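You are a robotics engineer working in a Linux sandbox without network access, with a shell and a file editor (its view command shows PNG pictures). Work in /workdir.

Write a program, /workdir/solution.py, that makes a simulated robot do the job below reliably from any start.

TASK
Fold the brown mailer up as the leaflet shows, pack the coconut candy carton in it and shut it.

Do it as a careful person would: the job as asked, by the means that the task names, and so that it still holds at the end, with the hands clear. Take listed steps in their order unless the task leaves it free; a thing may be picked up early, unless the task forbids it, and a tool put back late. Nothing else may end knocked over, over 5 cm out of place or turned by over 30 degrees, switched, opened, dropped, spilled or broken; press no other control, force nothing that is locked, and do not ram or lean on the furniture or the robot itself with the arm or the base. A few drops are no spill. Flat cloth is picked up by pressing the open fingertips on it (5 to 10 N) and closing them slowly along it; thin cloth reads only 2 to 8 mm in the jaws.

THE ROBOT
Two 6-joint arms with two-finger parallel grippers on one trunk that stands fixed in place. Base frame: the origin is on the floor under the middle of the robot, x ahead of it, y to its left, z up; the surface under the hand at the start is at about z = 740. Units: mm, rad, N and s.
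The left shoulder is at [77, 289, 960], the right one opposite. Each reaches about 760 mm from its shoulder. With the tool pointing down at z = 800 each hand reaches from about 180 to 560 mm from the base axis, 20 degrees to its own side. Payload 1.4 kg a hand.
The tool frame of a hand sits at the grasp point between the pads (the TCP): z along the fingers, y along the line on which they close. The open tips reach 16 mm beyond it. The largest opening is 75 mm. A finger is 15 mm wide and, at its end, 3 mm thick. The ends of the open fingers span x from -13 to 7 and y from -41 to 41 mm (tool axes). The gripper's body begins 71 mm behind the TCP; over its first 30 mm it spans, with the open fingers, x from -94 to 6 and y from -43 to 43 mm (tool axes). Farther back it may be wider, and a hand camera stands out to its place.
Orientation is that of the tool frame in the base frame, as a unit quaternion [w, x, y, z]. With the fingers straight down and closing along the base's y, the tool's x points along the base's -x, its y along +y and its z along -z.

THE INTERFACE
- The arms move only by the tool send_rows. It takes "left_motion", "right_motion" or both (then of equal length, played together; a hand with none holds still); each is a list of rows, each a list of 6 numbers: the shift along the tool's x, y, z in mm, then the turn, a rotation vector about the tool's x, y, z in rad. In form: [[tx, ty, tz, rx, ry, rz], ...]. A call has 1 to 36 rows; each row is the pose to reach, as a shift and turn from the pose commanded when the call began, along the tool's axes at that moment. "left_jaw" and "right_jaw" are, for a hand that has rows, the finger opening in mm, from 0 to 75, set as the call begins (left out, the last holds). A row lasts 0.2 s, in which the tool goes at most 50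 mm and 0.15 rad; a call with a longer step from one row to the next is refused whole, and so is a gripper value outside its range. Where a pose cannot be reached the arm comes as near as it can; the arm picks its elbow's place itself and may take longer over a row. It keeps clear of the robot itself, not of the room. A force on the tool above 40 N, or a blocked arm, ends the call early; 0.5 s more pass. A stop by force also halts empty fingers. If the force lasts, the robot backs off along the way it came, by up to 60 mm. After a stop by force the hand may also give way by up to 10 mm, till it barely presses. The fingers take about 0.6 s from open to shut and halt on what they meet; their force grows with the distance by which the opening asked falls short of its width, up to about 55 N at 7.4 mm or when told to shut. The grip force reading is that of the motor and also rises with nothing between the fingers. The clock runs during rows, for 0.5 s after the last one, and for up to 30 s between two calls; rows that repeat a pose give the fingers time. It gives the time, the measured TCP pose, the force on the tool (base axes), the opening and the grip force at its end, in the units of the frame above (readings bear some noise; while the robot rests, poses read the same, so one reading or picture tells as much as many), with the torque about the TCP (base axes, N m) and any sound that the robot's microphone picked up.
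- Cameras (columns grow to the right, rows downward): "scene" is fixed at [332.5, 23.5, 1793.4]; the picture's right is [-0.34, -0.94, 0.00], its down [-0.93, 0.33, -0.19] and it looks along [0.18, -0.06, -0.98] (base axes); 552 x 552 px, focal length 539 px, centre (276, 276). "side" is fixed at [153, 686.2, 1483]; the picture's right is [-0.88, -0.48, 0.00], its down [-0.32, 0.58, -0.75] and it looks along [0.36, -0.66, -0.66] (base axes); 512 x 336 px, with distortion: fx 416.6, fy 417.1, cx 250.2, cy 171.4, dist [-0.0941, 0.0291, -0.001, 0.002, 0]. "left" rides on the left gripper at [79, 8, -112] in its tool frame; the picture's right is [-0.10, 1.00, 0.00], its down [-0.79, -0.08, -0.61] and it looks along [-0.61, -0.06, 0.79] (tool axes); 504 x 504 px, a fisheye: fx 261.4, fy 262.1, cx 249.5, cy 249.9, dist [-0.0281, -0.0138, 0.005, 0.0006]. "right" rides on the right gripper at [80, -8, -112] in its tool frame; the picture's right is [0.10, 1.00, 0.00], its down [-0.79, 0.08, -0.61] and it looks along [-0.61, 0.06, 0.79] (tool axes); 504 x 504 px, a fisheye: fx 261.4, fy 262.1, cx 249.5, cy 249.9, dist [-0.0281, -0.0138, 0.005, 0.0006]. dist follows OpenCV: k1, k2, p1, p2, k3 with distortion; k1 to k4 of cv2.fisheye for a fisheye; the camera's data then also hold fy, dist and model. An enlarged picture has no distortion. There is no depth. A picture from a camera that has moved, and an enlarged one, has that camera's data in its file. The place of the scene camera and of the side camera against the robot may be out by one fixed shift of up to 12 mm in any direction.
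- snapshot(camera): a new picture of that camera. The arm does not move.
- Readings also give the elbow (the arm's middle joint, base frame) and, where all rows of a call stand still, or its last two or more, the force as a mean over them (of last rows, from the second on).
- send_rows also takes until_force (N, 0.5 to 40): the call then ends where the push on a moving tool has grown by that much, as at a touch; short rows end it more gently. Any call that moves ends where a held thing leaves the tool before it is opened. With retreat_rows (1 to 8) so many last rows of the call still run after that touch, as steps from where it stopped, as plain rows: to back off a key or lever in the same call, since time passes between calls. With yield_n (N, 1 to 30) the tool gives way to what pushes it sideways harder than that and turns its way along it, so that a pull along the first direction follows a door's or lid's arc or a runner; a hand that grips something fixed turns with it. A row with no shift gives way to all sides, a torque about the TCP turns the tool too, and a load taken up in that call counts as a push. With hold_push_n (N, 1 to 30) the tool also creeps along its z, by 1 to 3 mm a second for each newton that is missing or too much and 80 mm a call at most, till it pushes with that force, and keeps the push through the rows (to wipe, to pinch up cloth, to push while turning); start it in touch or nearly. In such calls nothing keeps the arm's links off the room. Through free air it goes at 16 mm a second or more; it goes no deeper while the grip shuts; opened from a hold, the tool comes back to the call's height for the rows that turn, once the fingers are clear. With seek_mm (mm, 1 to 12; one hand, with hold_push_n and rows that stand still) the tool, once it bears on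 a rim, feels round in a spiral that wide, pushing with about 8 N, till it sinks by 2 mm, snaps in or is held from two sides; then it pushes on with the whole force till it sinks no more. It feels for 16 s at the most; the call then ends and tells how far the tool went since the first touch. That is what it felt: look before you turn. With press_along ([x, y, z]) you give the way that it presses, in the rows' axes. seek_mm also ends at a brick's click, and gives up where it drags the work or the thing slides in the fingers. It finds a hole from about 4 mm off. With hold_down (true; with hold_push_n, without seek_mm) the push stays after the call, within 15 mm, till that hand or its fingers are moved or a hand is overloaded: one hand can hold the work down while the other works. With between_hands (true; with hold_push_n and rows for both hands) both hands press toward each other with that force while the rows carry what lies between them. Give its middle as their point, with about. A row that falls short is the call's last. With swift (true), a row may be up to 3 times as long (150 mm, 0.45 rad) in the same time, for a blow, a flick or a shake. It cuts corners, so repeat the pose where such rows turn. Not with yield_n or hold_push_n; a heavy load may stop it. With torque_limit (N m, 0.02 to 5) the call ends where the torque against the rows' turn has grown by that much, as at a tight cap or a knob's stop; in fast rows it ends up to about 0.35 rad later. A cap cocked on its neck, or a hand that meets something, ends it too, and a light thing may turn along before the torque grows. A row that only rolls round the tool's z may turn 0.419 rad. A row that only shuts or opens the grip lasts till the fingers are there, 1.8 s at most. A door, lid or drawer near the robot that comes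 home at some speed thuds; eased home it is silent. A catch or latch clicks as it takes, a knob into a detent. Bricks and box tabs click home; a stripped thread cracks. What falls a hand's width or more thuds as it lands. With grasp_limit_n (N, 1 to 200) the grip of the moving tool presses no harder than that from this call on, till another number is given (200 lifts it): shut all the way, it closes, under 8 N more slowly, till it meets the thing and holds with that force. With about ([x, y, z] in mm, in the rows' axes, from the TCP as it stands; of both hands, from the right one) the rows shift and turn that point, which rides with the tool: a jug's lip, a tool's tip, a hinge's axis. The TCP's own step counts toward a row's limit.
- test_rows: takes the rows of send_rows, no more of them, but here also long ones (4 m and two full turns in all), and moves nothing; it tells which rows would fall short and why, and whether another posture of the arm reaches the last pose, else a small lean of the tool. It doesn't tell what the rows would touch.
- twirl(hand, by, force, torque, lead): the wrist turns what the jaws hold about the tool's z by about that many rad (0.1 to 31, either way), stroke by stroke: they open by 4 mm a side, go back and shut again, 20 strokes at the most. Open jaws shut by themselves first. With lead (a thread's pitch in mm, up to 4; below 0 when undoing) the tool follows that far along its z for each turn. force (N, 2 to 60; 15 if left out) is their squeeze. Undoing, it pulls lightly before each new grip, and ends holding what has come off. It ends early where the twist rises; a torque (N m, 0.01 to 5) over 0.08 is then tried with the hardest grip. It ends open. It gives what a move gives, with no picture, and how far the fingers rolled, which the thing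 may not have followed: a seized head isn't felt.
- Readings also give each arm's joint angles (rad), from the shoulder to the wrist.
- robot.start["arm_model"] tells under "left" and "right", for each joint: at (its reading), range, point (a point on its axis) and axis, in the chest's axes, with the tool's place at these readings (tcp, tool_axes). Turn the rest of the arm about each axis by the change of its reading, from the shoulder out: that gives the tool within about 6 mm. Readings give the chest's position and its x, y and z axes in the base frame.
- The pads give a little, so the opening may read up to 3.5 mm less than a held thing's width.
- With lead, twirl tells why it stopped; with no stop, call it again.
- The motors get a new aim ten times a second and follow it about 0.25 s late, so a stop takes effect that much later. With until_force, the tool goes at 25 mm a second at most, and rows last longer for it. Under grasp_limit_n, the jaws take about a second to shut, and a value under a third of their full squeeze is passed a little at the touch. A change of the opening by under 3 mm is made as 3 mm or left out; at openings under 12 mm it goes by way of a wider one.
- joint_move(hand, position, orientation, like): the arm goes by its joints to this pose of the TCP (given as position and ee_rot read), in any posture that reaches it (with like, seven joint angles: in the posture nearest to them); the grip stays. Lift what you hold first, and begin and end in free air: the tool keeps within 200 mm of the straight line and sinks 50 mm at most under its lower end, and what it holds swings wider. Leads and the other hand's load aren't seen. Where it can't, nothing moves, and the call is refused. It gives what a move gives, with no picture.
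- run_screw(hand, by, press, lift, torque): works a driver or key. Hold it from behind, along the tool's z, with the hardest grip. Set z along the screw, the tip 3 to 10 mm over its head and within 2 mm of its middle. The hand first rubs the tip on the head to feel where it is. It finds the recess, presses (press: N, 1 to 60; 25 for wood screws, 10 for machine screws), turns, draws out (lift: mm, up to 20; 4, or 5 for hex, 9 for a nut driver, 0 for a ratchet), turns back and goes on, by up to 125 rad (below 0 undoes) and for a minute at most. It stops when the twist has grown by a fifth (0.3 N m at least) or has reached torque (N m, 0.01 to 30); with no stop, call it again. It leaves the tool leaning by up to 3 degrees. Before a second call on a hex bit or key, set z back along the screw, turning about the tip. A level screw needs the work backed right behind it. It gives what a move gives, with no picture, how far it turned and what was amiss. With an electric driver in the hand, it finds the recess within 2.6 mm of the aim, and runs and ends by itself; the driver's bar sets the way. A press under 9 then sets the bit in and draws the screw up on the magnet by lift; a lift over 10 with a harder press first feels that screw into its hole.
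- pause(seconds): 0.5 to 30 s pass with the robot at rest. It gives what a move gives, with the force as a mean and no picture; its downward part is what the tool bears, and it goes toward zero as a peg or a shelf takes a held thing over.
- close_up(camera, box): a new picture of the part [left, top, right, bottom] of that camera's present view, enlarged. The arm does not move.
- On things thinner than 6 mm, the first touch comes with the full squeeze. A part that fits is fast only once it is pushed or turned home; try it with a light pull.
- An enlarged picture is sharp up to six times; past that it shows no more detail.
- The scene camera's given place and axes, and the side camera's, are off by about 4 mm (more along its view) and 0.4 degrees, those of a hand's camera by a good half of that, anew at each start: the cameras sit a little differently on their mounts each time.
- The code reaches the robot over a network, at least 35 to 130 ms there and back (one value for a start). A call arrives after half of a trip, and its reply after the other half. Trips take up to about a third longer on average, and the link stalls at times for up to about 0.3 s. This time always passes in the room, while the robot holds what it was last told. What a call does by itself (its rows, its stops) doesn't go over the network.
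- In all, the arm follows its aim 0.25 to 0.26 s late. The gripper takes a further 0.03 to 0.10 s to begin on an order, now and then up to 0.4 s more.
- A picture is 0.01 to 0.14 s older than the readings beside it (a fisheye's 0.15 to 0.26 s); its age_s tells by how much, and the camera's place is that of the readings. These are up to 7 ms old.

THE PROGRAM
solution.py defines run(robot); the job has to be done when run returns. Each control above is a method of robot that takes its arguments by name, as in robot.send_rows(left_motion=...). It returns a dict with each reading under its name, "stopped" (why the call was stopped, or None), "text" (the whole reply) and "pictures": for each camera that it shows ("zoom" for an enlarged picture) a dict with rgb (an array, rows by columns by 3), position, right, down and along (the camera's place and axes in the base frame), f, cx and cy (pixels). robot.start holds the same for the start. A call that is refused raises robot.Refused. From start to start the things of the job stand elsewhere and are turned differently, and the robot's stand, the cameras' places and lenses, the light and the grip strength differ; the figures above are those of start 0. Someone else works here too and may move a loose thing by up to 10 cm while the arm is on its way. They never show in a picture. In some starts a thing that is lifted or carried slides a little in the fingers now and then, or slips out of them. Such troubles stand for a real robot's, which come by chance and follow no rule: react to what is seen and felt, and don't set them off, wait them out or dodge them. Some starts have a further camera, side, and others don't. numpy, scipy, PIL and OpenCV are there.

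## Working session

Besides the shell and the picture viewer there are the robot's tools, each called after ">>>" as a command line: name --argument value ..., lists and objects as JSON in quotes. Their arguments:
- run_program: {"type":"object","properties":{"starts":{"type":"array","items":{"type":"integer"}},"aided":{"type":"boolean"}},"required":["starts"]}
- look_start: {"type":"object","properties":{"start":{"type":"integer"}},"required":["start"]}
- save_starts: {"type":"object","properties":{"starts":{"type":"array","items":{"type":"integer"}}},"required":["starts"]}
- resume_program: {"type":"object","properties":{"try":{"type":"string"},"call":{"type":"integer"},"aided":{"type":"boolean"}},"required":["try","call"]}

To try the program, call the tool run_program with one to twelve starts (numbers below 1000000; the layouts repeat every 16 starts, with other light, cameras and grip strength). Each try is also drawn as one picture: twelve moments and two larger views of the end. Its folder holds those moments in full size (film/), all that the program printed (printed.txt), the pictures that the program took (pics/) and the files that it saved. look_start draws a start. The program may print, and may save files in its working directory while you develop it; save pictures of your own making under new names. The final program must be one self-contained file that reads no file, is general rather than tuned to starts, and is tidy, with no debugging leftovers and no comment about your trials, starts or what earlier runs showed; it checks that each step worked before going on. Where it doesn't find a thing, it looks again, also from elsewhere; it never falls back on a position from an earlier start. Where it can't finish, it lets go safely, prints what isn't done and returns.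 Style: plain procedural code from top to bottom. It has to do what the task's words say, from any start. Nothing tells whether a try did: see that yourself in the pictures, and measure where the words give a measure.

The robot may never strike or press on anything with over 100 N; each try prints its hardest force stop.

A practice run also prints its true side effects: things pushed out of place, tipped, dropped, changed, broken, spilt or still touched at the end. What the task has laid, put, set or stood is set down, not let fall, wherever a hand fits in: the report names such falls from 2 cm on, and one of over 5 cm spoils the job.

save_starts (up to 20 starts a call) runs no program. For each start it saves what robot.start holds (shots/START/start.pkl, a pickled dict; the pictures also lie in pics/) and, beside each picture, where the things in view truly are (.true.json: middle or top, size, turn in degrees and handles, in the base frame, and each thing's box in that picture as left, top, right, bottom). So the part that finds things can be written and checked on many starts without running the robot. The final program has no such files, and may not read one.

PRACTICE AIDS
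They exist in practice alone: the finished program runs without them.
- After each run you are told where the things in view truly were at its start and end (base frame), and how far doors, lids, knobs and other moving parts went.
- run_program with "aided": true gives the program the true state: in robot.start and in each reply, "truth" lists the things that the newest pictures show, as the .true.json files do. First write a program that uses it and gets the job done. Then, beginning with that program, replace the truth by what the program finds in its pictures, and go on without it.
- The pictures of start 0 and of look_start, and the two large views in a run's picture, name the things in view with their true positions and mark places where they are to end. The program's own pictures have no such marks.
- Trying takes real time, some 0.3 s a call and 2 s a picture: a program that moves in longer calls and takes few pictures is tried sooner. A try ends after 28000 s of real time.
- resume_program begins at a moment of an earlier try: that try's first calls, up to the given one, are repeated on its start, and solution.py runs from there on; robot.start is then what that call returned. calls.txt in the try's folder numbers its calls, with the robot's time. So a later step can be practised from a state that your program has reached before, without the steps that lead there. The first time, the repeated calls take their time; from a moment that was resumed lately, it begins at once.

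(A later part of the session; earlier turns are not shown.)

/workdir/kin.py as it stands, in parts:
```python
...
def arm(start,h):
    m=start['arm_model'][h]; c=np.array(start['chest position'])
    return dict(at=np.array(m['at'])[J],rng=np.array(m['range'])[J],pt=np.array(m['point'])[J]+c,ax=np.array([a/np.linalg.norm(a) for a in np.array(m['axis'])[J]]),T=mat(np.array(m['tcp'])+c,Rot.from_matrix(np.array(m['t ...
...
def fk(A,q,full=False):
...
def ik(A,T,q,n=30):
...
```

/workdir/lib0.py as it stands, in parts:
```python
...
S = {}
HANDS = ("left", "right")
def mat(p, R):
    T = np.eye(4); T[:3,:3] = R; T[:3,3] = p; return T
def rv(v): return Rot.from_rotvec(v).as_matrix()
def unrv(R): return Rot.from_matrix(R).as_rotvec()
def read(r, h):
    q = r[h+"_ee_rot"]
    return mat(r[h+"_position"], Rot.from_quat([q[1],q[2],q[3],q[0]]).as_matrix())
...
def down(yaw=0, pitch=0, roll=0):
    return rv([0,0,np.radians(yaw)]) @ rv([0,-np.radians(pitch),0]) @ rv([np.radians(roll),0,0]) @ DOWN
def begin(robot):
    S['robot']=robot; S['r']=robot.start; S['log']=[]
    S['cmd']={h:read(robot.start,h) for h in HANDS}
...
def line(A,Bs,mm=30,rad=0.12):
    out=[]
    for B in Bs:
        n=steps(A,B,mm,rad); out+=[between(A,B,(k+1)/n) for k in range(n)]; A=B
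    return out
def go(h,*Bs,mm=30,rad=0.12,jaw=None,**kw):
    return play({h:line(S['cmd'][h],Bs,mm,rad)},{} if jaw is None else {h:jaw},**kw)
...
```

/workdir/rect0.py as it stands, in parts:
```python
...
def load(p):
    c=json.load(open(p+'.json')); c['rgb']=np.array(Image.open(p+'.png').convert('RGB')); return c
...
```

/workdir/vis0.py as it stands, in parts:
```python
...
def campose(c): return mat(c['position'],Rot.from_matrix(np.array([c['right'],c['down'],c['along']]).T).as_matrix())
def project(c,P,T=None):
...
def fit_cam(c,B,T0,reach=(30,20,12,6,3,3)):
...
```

View /workdir/v/a.png

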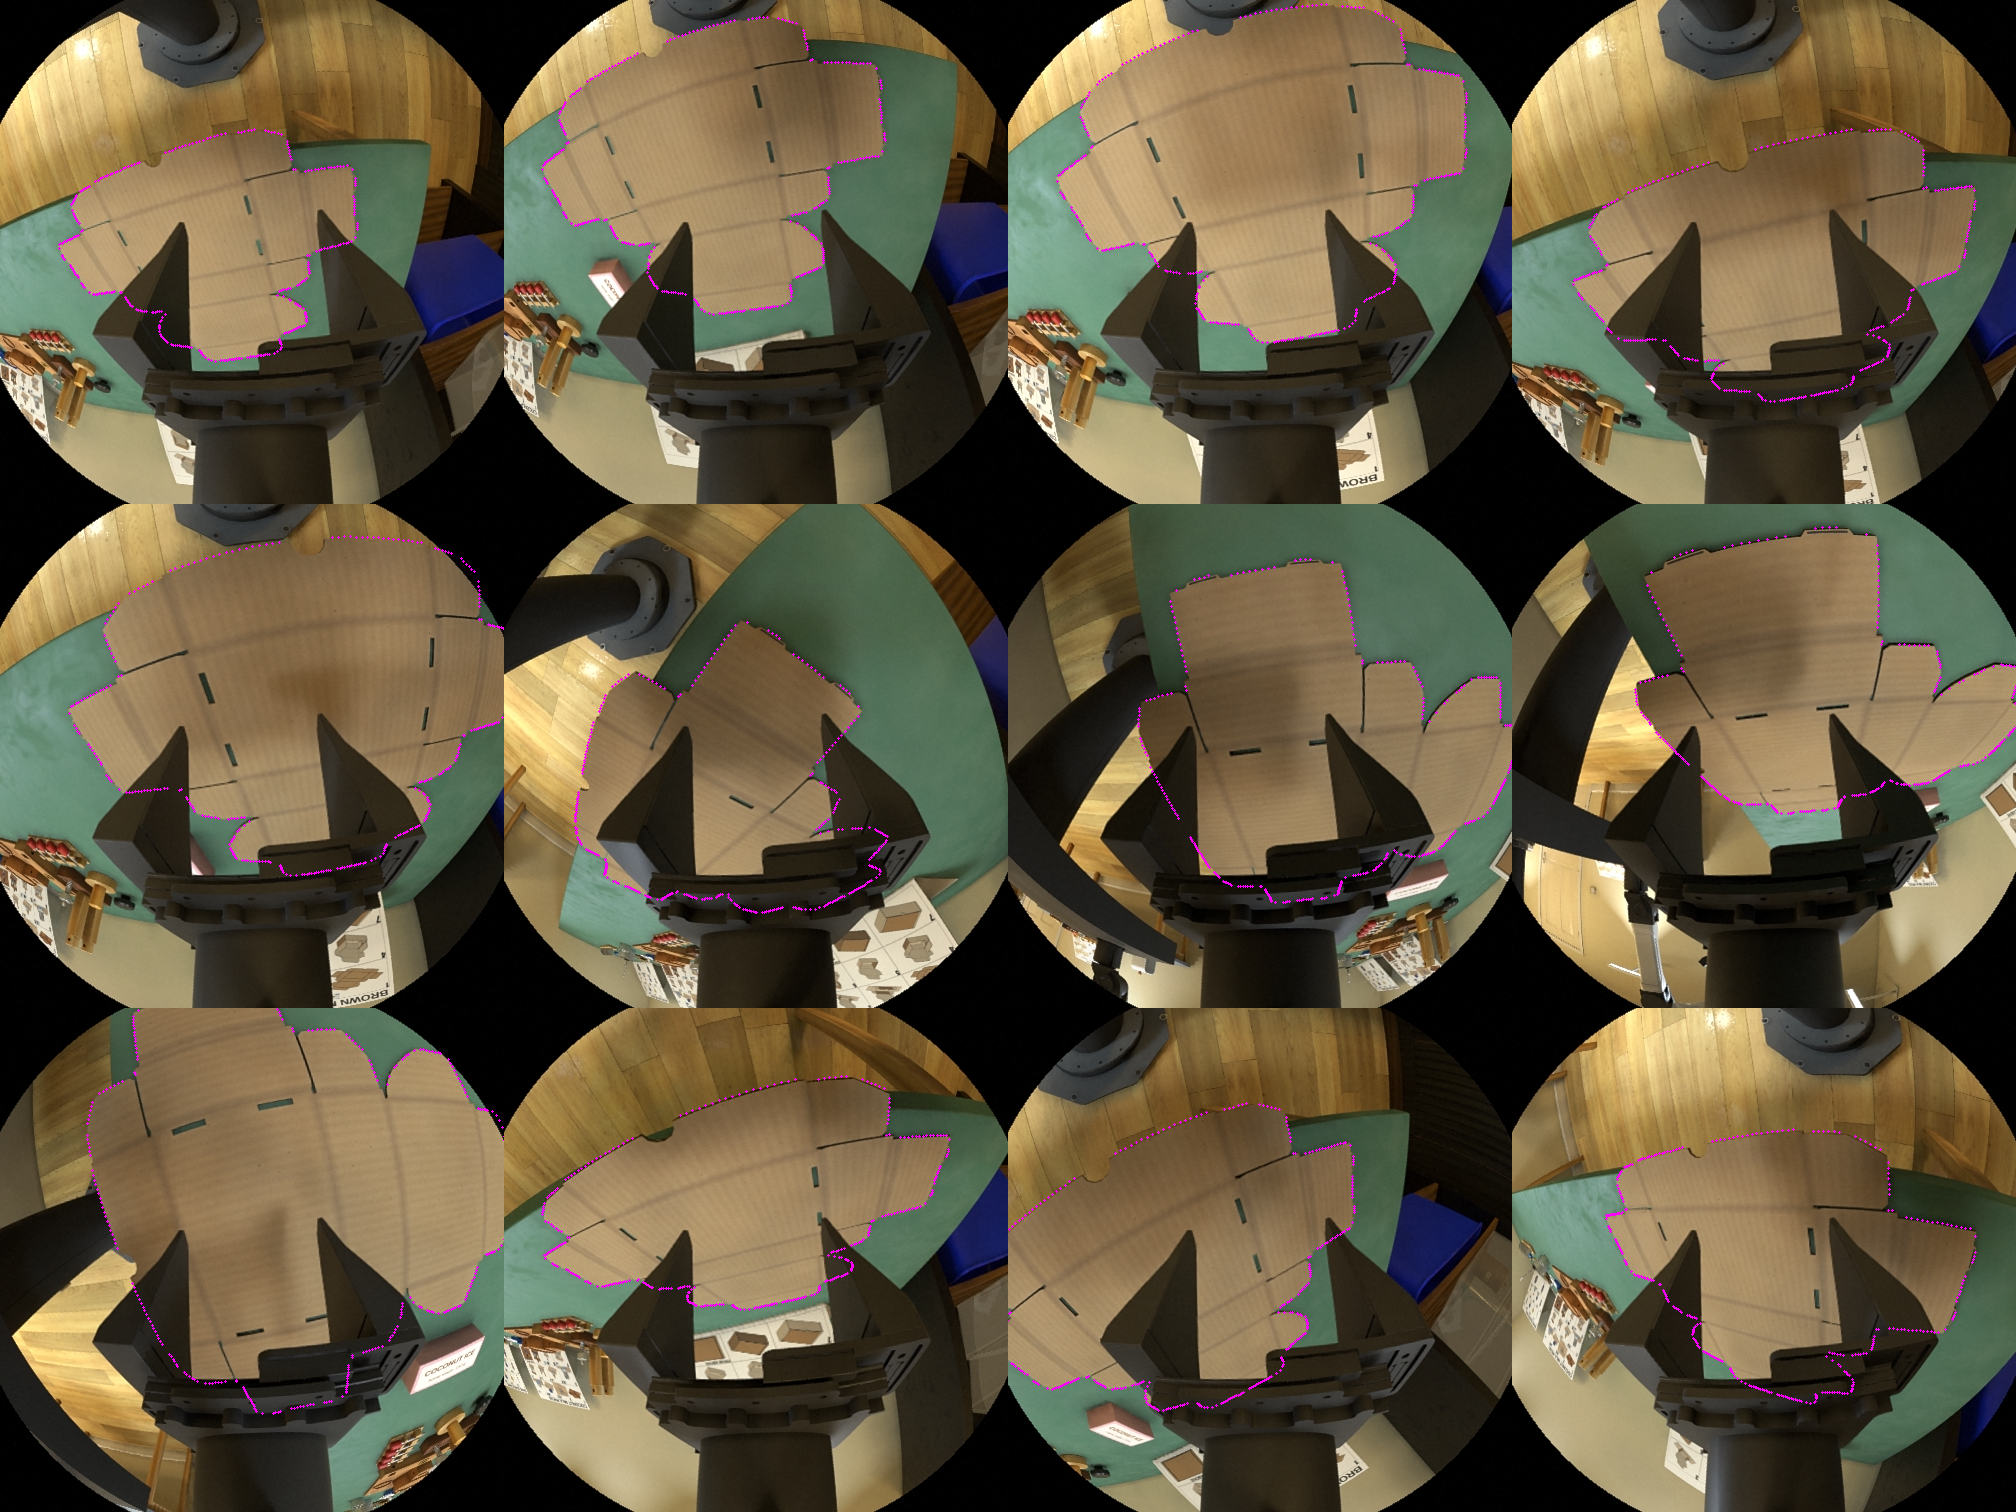

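```bash
cd /workdir; sed -n '/^J=/,/^if __name__/p' kin.py | grep -v '^if __name__' > kin_part.py; cat > exp.py <<'EOF'
def run(robot):
    begin(robot)
    np.set_printoptions(suppress=True,precision=2,linewidth=150)
    A={h:arm(robot.start,h) for h in HANDS}
    log=[]
    def qs(h): return np.array(S['r'][h+'_joint angles'])[J]
    def shot(h):
        r=robot.snapshot(camera=h)
        log.append(dict(h=h,cmd=S['cmd'][h],r={k:v for k,v in S['r'].items() if k!='pictures'},pic=r['pictures'][h]))
    go('right',mat([300,-380,980],down(0)))
    h='left'
    T0=mat([400,120,860],down(-30,10))
    go(h,T0)
    q0=ik(A[h],T0,qs(h))[0]
    for j in range(6):
        for d in (6,0,-6,0):
            q=q0.copy();q[j]+=np.radians(d)
            go(h,fk(A[h],q),mm=15,rad=0.04); a=qs(h)
            S['r']=robot.pause(seconds=0.5); b=qs(h)
            S['r']=robot.pause(seconds=1.5); c=qs(h)
            print(j,d,np.degrees(a-q),np.degrees(b-q),np.degrees(c-q),S['r']['left_mean force'])
            if d==0: shot(h)
    # finger views
    cam=robot.start['pictures']['scene']
    for jaw in (0,75):
      for R in (down(-45,80),down(-45,80)@rv([0,0,-np.pi/2]),down(-45,80)@rv([0,0,np.pi/2])):
        T=mat([480,0,1000],R); print(ik(A[h],T,qs(h)))
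        go(h,T,jaw=jaw); S['r']=robot.pause(seconds=1)
        d=read(S['r'],h)@np.array([-20,0,-80,1]); d=d[:3]-cam['position']; u=cam['cx']+cam['f']*(d@cam['right'])/(d@cam['along']);v=cam['cy']+cam['f']*(d@cam['down'])/(d@cam['along'])
        r=robot.close_up(camera='scene',box=[int(u-110),int(v-110),int(u+110),int(v+110)])
        log.append(dict(h='zoom',r={k:v for k,v in S['r'].items() if k!='pictures'},pic=r['pictures']['zoom']))
    pickle.dump(log,open('cal.pkl','wb'))
EOF
cat lib0.py kin_part.py exp.py > solution.py
```

```text
(no output)
```

>>> run_program --starts '[11]'

```text
start 11: the program ran to its end; ended at 146 s after 104 calls; force stops 0; side effects: none; picture: runs/005_start11/film.png
truly, at the start (base frame, mm): brown mailer middle [443.0, 19.0, 741.0], turned -85.0 degrees; coconut candy carton middle [644.0, -161.0, 756.0], turned 1.0 degrees; brown mailer inside top [447.0, 19.0, 743.0], turned -85.0 degrees; brown mailer right front ear middle [367.0, -105.0, 741.0], turned to -0.0 degrees (shut 90.0, open 0.0); brown mailer left front ear middle [346.0, 126.0, 741.0], turned to -0.0 degrees (shut 90.0, open 0.0); brown mailer right wall top middle [456.0, -136.0, 741.0], turned to 0.0 degrees (shut 90.0, open 0.0); brown mailer right inner wall middle [459.0, -167.0, 741.0], turned to 0.0 degrees (shut 90.0, open 0.0); brown mailer left outer wall middle [432.0, 141.0, 741.0], turned to -0.0 degrees (shut 90.0, open 0.0); brown mailer right outer wall middle [454.0, -103.0, 741.0], turned to -0.0 degrees (shut 90.0, open 0.0); brown mailer left wall top middle [429.0, 173.0, 741.0], turned to 0.0 degrees (shut 90.0, open 0.0); brown mailer left inner wall middle [426.0, 204.0, 741.0], turned to 0.0 degrees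 (shut 90.0, open 0.0); brown mailer front wall middle [355.0, 11.0, 741.0], turned to -0.0 degrees (shut 90.0, open 0.0); brown mailer left back ear middle [519.0, 142.0, 741.0], turned to 0.0 degrees (shut 90.0, open 0.0); brown mailer right back ear middle [539.0, -89.0, 741.0], turned to 0.0 degrees (shut 90.0, open 0.0); brown mailer back wall middle [530.0, 26.0, 741.0], turned to -0.0 degrees (shut 90.0, open 0.0); brown mailer left lid wing middle [608.0, 137.0, 741.0], turned to 0.0 degrees (shut 90.0, open 0.0)
truly, at the end (base frame, mm): brown mailer middle [443.0, 19.0, 741.0], turned -85.0 degrees; coconut candy carton middle [644.0, -161.0, 756.0], turned 1.0 degrees; brown mailer inside top [447.0, 19.0, 743.0], turned -85.0 degrees; brown mailer back wall middle [530.0, 26.0, 741.0], turned to -0.0 degrees (shut 90.0, open 0.0); brown mailer right back ear middle [539.0, -89.0, 741.0], turned to 0.0 degrees (shut 90.0, open 0.0); brown mailer right outer wall middle [454.0, -103.0, 741.0], turned to -0.0 degrees (shut 90.0, open 0.0); brown mailer front wall middle [355.0, 11.0, 741.0], turned to -0.0 degrees (shut 90.0, open 0.0); brown mailer lid middle [616.0, 34.0, 741.0], turned to -0.0 degrees (shut 90.0, open 0.0); brown mailer right wall top middle [456.0, -136.0, 741.0], turned to 0.0 degrees (shut 90.0, open 0.0); brown mailer left back ear middle [519.0, 142.0, 741.0], turned to 0.0 degrees (shut 90.0, open 0.0); brown mailer left outer wall middle [432.0, 141.0, 741.0], turned to -0.0 degrees (shut 90.0, open 0.0); brown mailer right lid wing middle [627.0, -69.0, 741.0], turned to 0.0 degrees (shut 90.0, open 0.0); brown mailer right front ear middle [367.0, -105.0, 741.0], turned to -0.0 degrees (shut 90.0, open 0.0); brown mailer right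 inner wall middle [459.0, -167.0, 741.0], turned to 0.0 degrees (shut 90.0, open 0.0); brown mailer left wall top middle [429.0, 173.0, 741.0], turned to 0.0 degrees (shut 90.0, open 0.0); brown mailer left lid wing middle [608.0, 137.0, 741.0], turned to 0.0 degrees (shut 90.0, open 0.0)
truly, parts that move: brown mailer right front ear turns from 90 (shut) to 0 (open) degrees: -0 at the start, -0 to -0 on the way, -0 at the end; brown mailer left front ear turns from 90 (shut) to 0 (open) degrees: -0 at the start, -0 to -0 on the way, -0 at the end; brown mailer right wall top turns from 90 (shut) to 0 (open) degrees: 0 at the start, 0 to 0 on the way, 0 at the end; brown mailer right inner wall turns from 90 (shut) to 0 (open) degrees: 0 at the start, 0 to 0 on the way, 0 at the end; brown mailer left outer wall turns from 90 (shut) to 0 (open) degrees: -0 at the start, -0 to -0 on the way, -0 at the end; brown mailer right outer wall turns from 90 (shut) to 0 (open) degrees: -0 at the start, -0 to -0 on the way, -0 at the end; brown mailer left wall top turns from 90 (shut) to 0 (open) degrees: 0 at the start, 0 to 0 on the way, 0 at the end; brown mailer left inner wall turns from 90 (shut) to 0 (open) degrees: 0 at the start, 0 to 0 on the way, 0 at the end
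1.1   0.24 -0.26  0.29] [-4.16, 2.25, -0.33]
2 -6 [-0.17 -0.89  0.97  0.24 -0.26  0.41] [-0.17 -0.89  0.91  0.24 -0.26  0.41] [-0.17 -0.89  0.91  0.24 -0.26  0.41] [-4.9, 2.68, -0.71]
2 0 [-0.17 -0.84 -1.42  0.24 -0.26  0.29] [-0.17 -0.84 -1.19  0.24 -0.26  0.29] [-0.17 -0.84 -1.19  0.24 -0.26  0.29] [0.13, -0.16, 1.96]
3 6 [-0.17 -0.84 -1.02 -1.17 -0.26  0.23] [-0.17 -0.84 -0.91 -0.77 -0.26  0.23] [-0.17 -0.72 -0.91 -0.77 -0.26  0.23] [0.5, -0.37, 1.44]
3 0 [-0.17 -0.72 -0.74  1.1  -0.26  0.29] [-0.17 -0.72 -0.74  0.7  -0.26  0.29] [-0.17 -0.72 -0.62  0.7  -0.26  0.29] [0.97, -0.43, 1.97]
3 -6 [-0.06 -0.72 -0.62  1.2  -0.26  0.41] [-0.06 -0.72 -0.62  0.92 -0.26  0.41] [-0.06 -0.72 -0.62  0.8  -0.26  0.41] [0.76, -0.32, 1.49]
3 0 [-0.17 -0.72 -0.51 -1.19 -0.15  0.29] [-0.17 -0.72 -0.51 -0.67 -0.26  0.29] [-0.17 -0.72 -0.51 -0.67 -0.26  0.29] [0.51, -0.15, 0.77]
4 6 [-0.17 -0.72 -0.51 -0.56 -1.34  0.29] [-0.06 -0.72 -0.51 -0.56 -0.93  0.29] [-0.06 -0.61 -0.51 -0.56 -0.82  0.29] [-0.83, 0.52, 0.94]
4 0 [-0.06 -0.61 -0.51 -0.56  1.06  0.29] [-0.06 -0.61 -0.39 -0.56  0.65  0.29] [-0.06 -0.61 -0.39 -0.5   0.65  0.29] [0.18, -0.09, 0.97]
4 -6 [-0.17 -0.61 -0.39 -0.5   1.04  0.29] [-0.06 -0.61 -0.39 -0.5   0.75  0.29] [-0.06 -0.61 -0.39 -0.5   0.75  0.29] [0.8, -0.43, 1.07]
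4 0 [-0.17 -0.61 -0.33 -0.5  -1.24  0.29] [-0.06 -0.61 -0.33 -0.5  -0.66  0.29] [-0.06 -0.61 -0.33 -0.5  -0.66  0.29] [0.16, -0.14, 0.93]
5 6 [-0.17 -0.61 -0.33 -0.5  -0.66 -1.18] [-0.06 -0.61 -0.33 -0.5  -0.66 -0.67] [-0.06 -0.61 -0.33 -0.5  -0.66 -0.67] [-0.84, 0.39, 0.45]
5 0 [-0.06 -0.61 -0.33 -0.5  -0.55  1.09] [-0.06 -0.61 -0.33 -0.5  -0.55  0.69] [-0.06 -0.49 -0.33 -0.5  -0.55  0.69] [-0.75, 0.23, 0.25]
5 -6 [-0.06 -0.49 -0.33 -0.39 -0.55  1.14] [-0.06 -0.49 -0.33 -0.39 -0.55  0.73] [-0.06 -0.49 -0.33 -0.27 -0.55  0.73] [-1.78, 0.8, 0.27]
5 0 [-0.06 -0.49 -0.33 -0.39 -0.55 -1.2 ] [-0.06 -0.49 -0.33 -0.39 -0.55 -0.68] [-0.06 -0.49 -0.33 -0.39 -0.55 -0.57] [-0.48, 0.58, 0.6]
(array([ 0.55,  0.21,  2.15, -0.62,  1.34, -0.04]), np.float64(3.574563017652805e-06))
(array([ 0.43,  0.34,  2.2 , -0.78,  1.22,  1.51]), np.float64(1.922872025159419e-06))
(array([ 0.67,  0.27,  2.29, -0.82,  1.45, -1.59]), np.float64(0.0070843408104992915))
(array([ 0.55,  0.21,  2.15, -0.62,  1.34, -0.04]), np.float64(1.7478395561562616e-06))
(array([ 0.43,  0.34,  2.2 , -0.78,  1.22,  1.51]), np.float64(1.6636741875997757e-06))
(array([ 0.67,  0.27,  2.29, -0.82,  1.45, -1.59]), np.float64(0.006902019942377046))
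```

```bash
cd /workdir; d=$(ls -d runs/* | tail -1); cat $d/printed.txt | head -24; python3 -c "
from PIL import Image
import glob
f=sorted(glob.glob('$d/pics/*zoom.png'))
W=Image.new('RGB',(552*3,552*2))
for i,n in enumerate(f): W.paste(Image.open(n).point(lambda v:255*(v/255)**0.6),(552*(i%3),552*(i//3)))
W.save('v/a.png')
"
```

```text
0 6 [-0.39 -1.01 -0.1   0.3  -0.26  0.64] [-0.27 -1.01 -0.1   0.3  -0.26  0.64] [-0.27 -1.01 -0.1   0.3  -0.26  0.64] [-1.67, 1.33, 0.81]
0 0 [ 0.11 -0.89 -0.1   0.3  -0.26  0.41] [ 0.11 -0.89  0.01  0.3  -0.26  0.41] [ 0.11 -0.89  0.01  0.3  -0.26  0.41] [-1.02, 0.21, 1.25]
0 -6 [ 0.21 -0.84  0.01  0.3  -0.15  0.29] [ 0.21 -0.84  0.01  0.3  -0.15  0.41] [ 0.21 -0.84 -0.1   0.3  -0.03  0.41] [-2.05, 0.38, 0.51]
0 0 [-0.17 -0.89  0.01  0.3  -0.15  0.41] [-0.17 -0.89  0.01  0.3  -0.15  0.41] [-0.06 -0.89  0.01  0.3  -0.15  0.41] [-0.62, 0.77, 0.86]
1 6 [-0.06 -1.11  0.07  0.24 -0.26  0.41] [-0.17 -0.99  0.07  0.24 -0.26  0.41] [-0.17 -0.99  0.01  0.24 -0.26  0.41] [-2.71, 1.35, 1.14]
1 0 [-0.17  1.57  0.01  0.3  -0.26  0.41] [-0.17  1.51  0.01  0.3  -0.26  0.41] [-0.17  1.51 -0.1   0.3  -0.26  0.41] [2.21, -1.04, -1.42]
1 -6 [-0.17  1.38 -0.1   0.3  -0.26  0.41] [-0.17  1.38 -0.1   0.3  -0.26  0.41] [-0.17  1.27 -0.1   0.3  -0.26  0.41] [4.02, -2.22, -0.29]
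1 0 [-0.17 -1.24  0.01  0.24 -0.26  0.41] [-0.17 -1.24  0.01  0.24 -0.26  0.41] [-0.17 -1.24  0.01  0.24 -0.26  0.41] [-2.34, 1.24, 1.1]
2 6 [-0.06 -0.89 -0.89  0.3  -0.26  0.29] [-0.06 -0.89 -0.83  0.3  -0.26  0.29] [-0.06 -0.84 -0.83  0.3  -0.26  0.29] [-0.4, 0.23, 1.89]
2 0 [-0.06 -0.89  1.27  0.24 -0.26  0.41] [-0.06 -0.89  1.1   0.24 -0.26  0.29] [-0.06 -0.89  1.1   0.24 -0.26  0.29] [-4.16, 2.25, -0.33]
2 -6 [-0.17 -0.89  0.97  0.24 -0.26  0.41] [-0.17 -0.89  0.91  0.24 -0.26  0.41] [-0.17 -0.89  0.91  0.24 -0.26  0.41] [-4.9, 2.68, -0.71]
2 0 [-0.17 -0.84 -1.42  0.24 -0.26  0.29] [-0.17 -0.84 -1.19  0.24 -0.26  0.29] [-0.17 -0.84 -1.19  0.24 -0.26  0.29] [0.13, -0.16, 1.96]
3 6 [-0.17 -0.84 -1.02 -1.17 -0.26  0.23] [-0.17 -0.84 -0.91 -0.77 -0.26  0.23] [-0.17 -0.72 -0.91 -0.77 -0.26  0.23] [0.5, -0.37, 1.44]
3 0 [-0.17 -0.72 -0.74  1.1  -0.26  0.29] [-0.17 -0.72 -0.74  0.7  -0.26  0.29] [-0.17 -0.72 -0.62  0.7  -0.26  0.29] [0.97, -0.43, 1.97]
3 -6 [-0.06 -0.72 -0.62  1.2  -0.26  0.41] [-0.06 -0.72 -0.62  0.92 -0.26  0.41] [-0.06 -0.72 -0.62  0.8  -0.26  0.41] [0.76, -0.32, 1.49]
3 0 [-0.17 -0.72 -0.51 -1.19 -0.15  0.29] [-0.17 -0.72 -0.51 -0.67 -0.26  0.29] [-0.17 -0.72 -0.51 -0.67 -0.26  0.29] [0.51, -0.15, 0.77]
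4 6 [-0.17 -0.72 -0.51 -0.56 -1.34  0.29] [-0.06 -0.72 -0.51 -0.56 -0.93  0.29] [-0.06 -0.61 -0.51 -0.56 -0.82  0.29] [-0.83, 0.52, 0.94]
4 0 [-0.06 -0.61 -0.51 -0.56  1.06  0.29] [-0.06 -0.61 -0.39 -0.56  0.65  0.29] [-0.06 -0.61 -0.39 -0.5   0.65  0.29] [0.18, -0.09, 0.97]
4 -6 [-0.17 -0.61 -0.39 -0.5   1.04  0.29] [-0.06 -0.61 -0.39 -0.5   0.75  0.29] [-0.06 -0.61 -0.39 -0.5   0.75  0.29] [0.8, -0.43, 1.07]
4 0 [-0.17 -0.61 -0.33 -0.5  -1.24  0.29] [-0.06 -0.61 -0.33 -0.5  -0.66  0.29] [-0.06 -0.61 -0.33 -0.5  -0.66  0.29] [0.16, -0.14, 0.93]
5 6 [-0.17 -0.61 -0.33 -0.5  -0.66 -1.18] [-0.06 -0.61 -0.33 -0.5  -0.66 -0.67] [-0.06 -0.61 -0.33 -0.5  -0.66 -0.67] [-0.84, 0.39, 0.45]
5 0 [-0.06 -0.61 -0.33 -0.5  -0.55  1.09] [-0.06 -0.61 -0.33 -0.5  -0.55  0.69] [-0.06 -0.49 -0.33 -0.5  -0.55  0.69] [-0.75, 0.23, 0.25]
5 -6 [-0.06 -0.49 -0.33 -0.39 -0.55  1.14] [-0.06 -0.49 -0.33 -0.39 -0.55  0.73] [-0.06 -0.49 -0.33 -0.27 -0.55  0.73] [-1.78, 0.8, 0.27]
5 0 [-0.06 -0.49 -0.33 -0.39 -0.55 -1.2 ] [-0.06 -0.49 -0.33 -0.39 -0.55 -0.68] [-0.06 -0.49 -0.33 -0.39 -0.55 -0.57] [-0.48, 0.58, 0.6]
```

View /workdir/v/a.png

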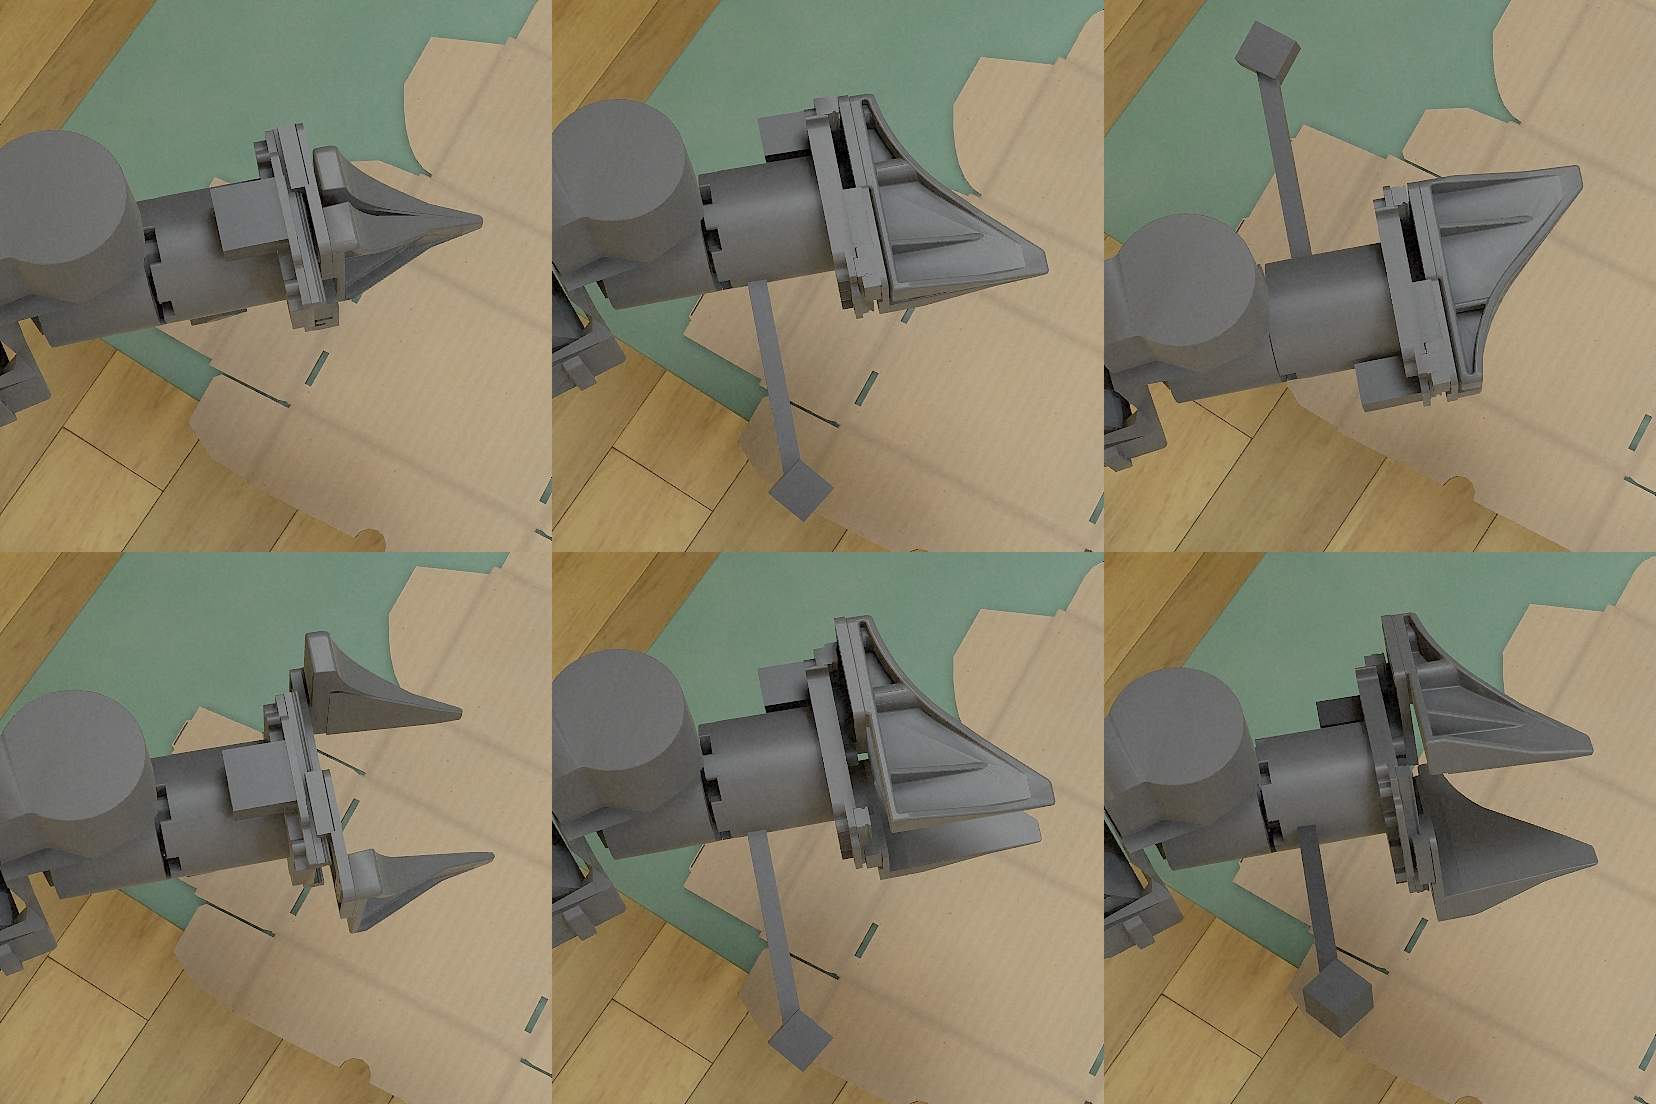

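```bash
cd /workdir; cat > cal2.py <<'EOF'
from vis0 import *; from kin import *
from PIL import Image
np.set_printoptions(suppress=True,precision=1,linewidth=170)
st=pickle.load(open('shots/11/start.pkl','rb'))
L=pickle.load(open('runs/005_start11/cal.pkl','rb'))
B=mat([443,19,741.4],rv([0,0,np.radians(-85)]))
A=arm(st,'left')
for l in L[:12]:
    c=l['pic'];h=l['h'];T0=campose(c);T,n,e=fit_cam(c,B,T0)
    W=read(l['r'],h);X=np.linalg.inv(W)@T0;Wt=T@np.linalg.inv(X)
    q=np.array(l['r'][h+'_joint angles'])[J]
    print(n,round(e,2),Wt[:3,3]-W[:3,3],np.degrees(unrv(Wt[:3,:3]@W[:3,:3].T)),'dq',np.degrees(ik(A,Wt,q)[0]-ik(A,W,q)[0]), X[:3,3])
print(np.round(X,4).tolist())
Z=[l for l in L if l['h']=='zoom'];ims=[]
for l,pl in ((Z[0],1),(Z[3],1),(Z[1],0),(Z[2],0)):
    k=3;a,b=np.meshgrid(np.arange(-110*k,110*k)/k,np.arange(-190*k,30*k)/k)
    P=np.stack([a,a*0,b],-1) if pl==0 else np.stack([a*0-30,a,b],-1)
    W=read(l['r'],'left');uv=project(l['pic'],P@W[:3,:3].T+W[:3,3]).astype(np.float32)
    im=cv2.remap(l['pic']['rgb'],uv[...,0],uv[...,1],cv2.INTER_CUBIC);im=(255*(im/255)**0.5).astype(np.uint8)
    for g in range(-100,101,20): cv2.line(im,((g+110)*k,0),((g+110)*k,1000),(255,0,0) if g==0 else (0,0,255),1)
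    for g in range(-180,30,20): cv2.line(im,(0,(g+190)*k),(1000,(g+190)*k),(255,0,0) if g==0 else (0,0,255),1)
    ims.append(im)
Image.fromarray(np.vstack([np.hstack(ims[:2]),np.hstack(ims[2:])])).save('v/a.png')
EOF
python3 cal2.py
```

```text
182 0.16 [ 5.2 -0.9 -7.1] [ 1.8  0.6 -3.1] dq [ 0.4  2.8 -2.5  1.2  0.9 -2.8] [  79.2    7.4 -111.8]
179 0.16 [ 6.2  0.9 -7.2] [ 1.8  0.6 -2.8] dq [ 0.1  2.8 -2.6  1.2  0.8 -2.9] [  79.3    7.3 -111.7]
148 0.21 [ 6.   1.  -8.4] [ 1.7  0.8 -2.9] dq [ 0.1  3.  -2.6  1.1  0.8 -2.9] [  79.4    7.4 -112.3]
181 0.16 [ 6.2  0.7 -7.1] [ 1.8  0.5 -2.9] dq [ 0.2  2.8 -2.6  1.1  0.9 -2.9] [  79.2    6.9 -111.7]
175 0.19 [ 6.2  1.3 -7.6] [ 1.7  0.6 -2.9] dq [ 0.1  2.8 -2.4  1.   0.8 -2.9] [  79.2    6.7 -112. ]
186 0.14 [ 6.2  0.5 -7.2] [ 1.8  0.5 -2.9] dq [ 0.2  2.7 -2.5  1.1  0.8 -2.9] [  79.1    7.2 -112. ]
179 0.17 [ 5.9  0.5 -7.4] [ 1.9  0.6 -2.9] dq [ 0.2  2.8 -2.5  1.1  0.9 -2.9] [  78.9    7.1 -112.1]
186 0.15 [ 6.1  0.1 -7.4] [ 1.9  0.5 -2.9] dq [ 0.3  2.8 -2.6  1.1  0.9 -2.9] [  79.5    7.3 -112. ]
183 0.16 [ 6.4  1.  -7.2] [ 2.   0.5 -2.8] dq [ 0.2  2.8 -2.6  1.1  1.  -2.9] [  79.3    7.  -112. ]
184 0.15 [ 5.8  0.2 -7.6] [ 1.7  0.6 -2.9] dq [ 0.2  2.8 -2.5  1.1  0.8 -2.9] [  79.3    7.  -112.2]
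183 0.18 [ 5.9 -0.1 -7.3] [ 1.7  0.5 -2.9] dq [ 0.2  2.8 -2.6  1.1  0.8 -2.8] [  79.4    7.5 -111.9]
182 0.18 [ 5.8  0.2 -7.4] [ 1.8  0.6 -3. ] dq [ 0.2  2.8 -2.6  1.1  0.8 -3. ] [  79.4    7.3 -112. ]
[[-0.0987, -0.7863, -0.6099, 79.3867], [0.9951, -0.079, -0.0592, 7.311], [-0.0017, -0.6127, 0.7903, -111.9696], [0.0, 0.0, 0.0, 1.0]]
```

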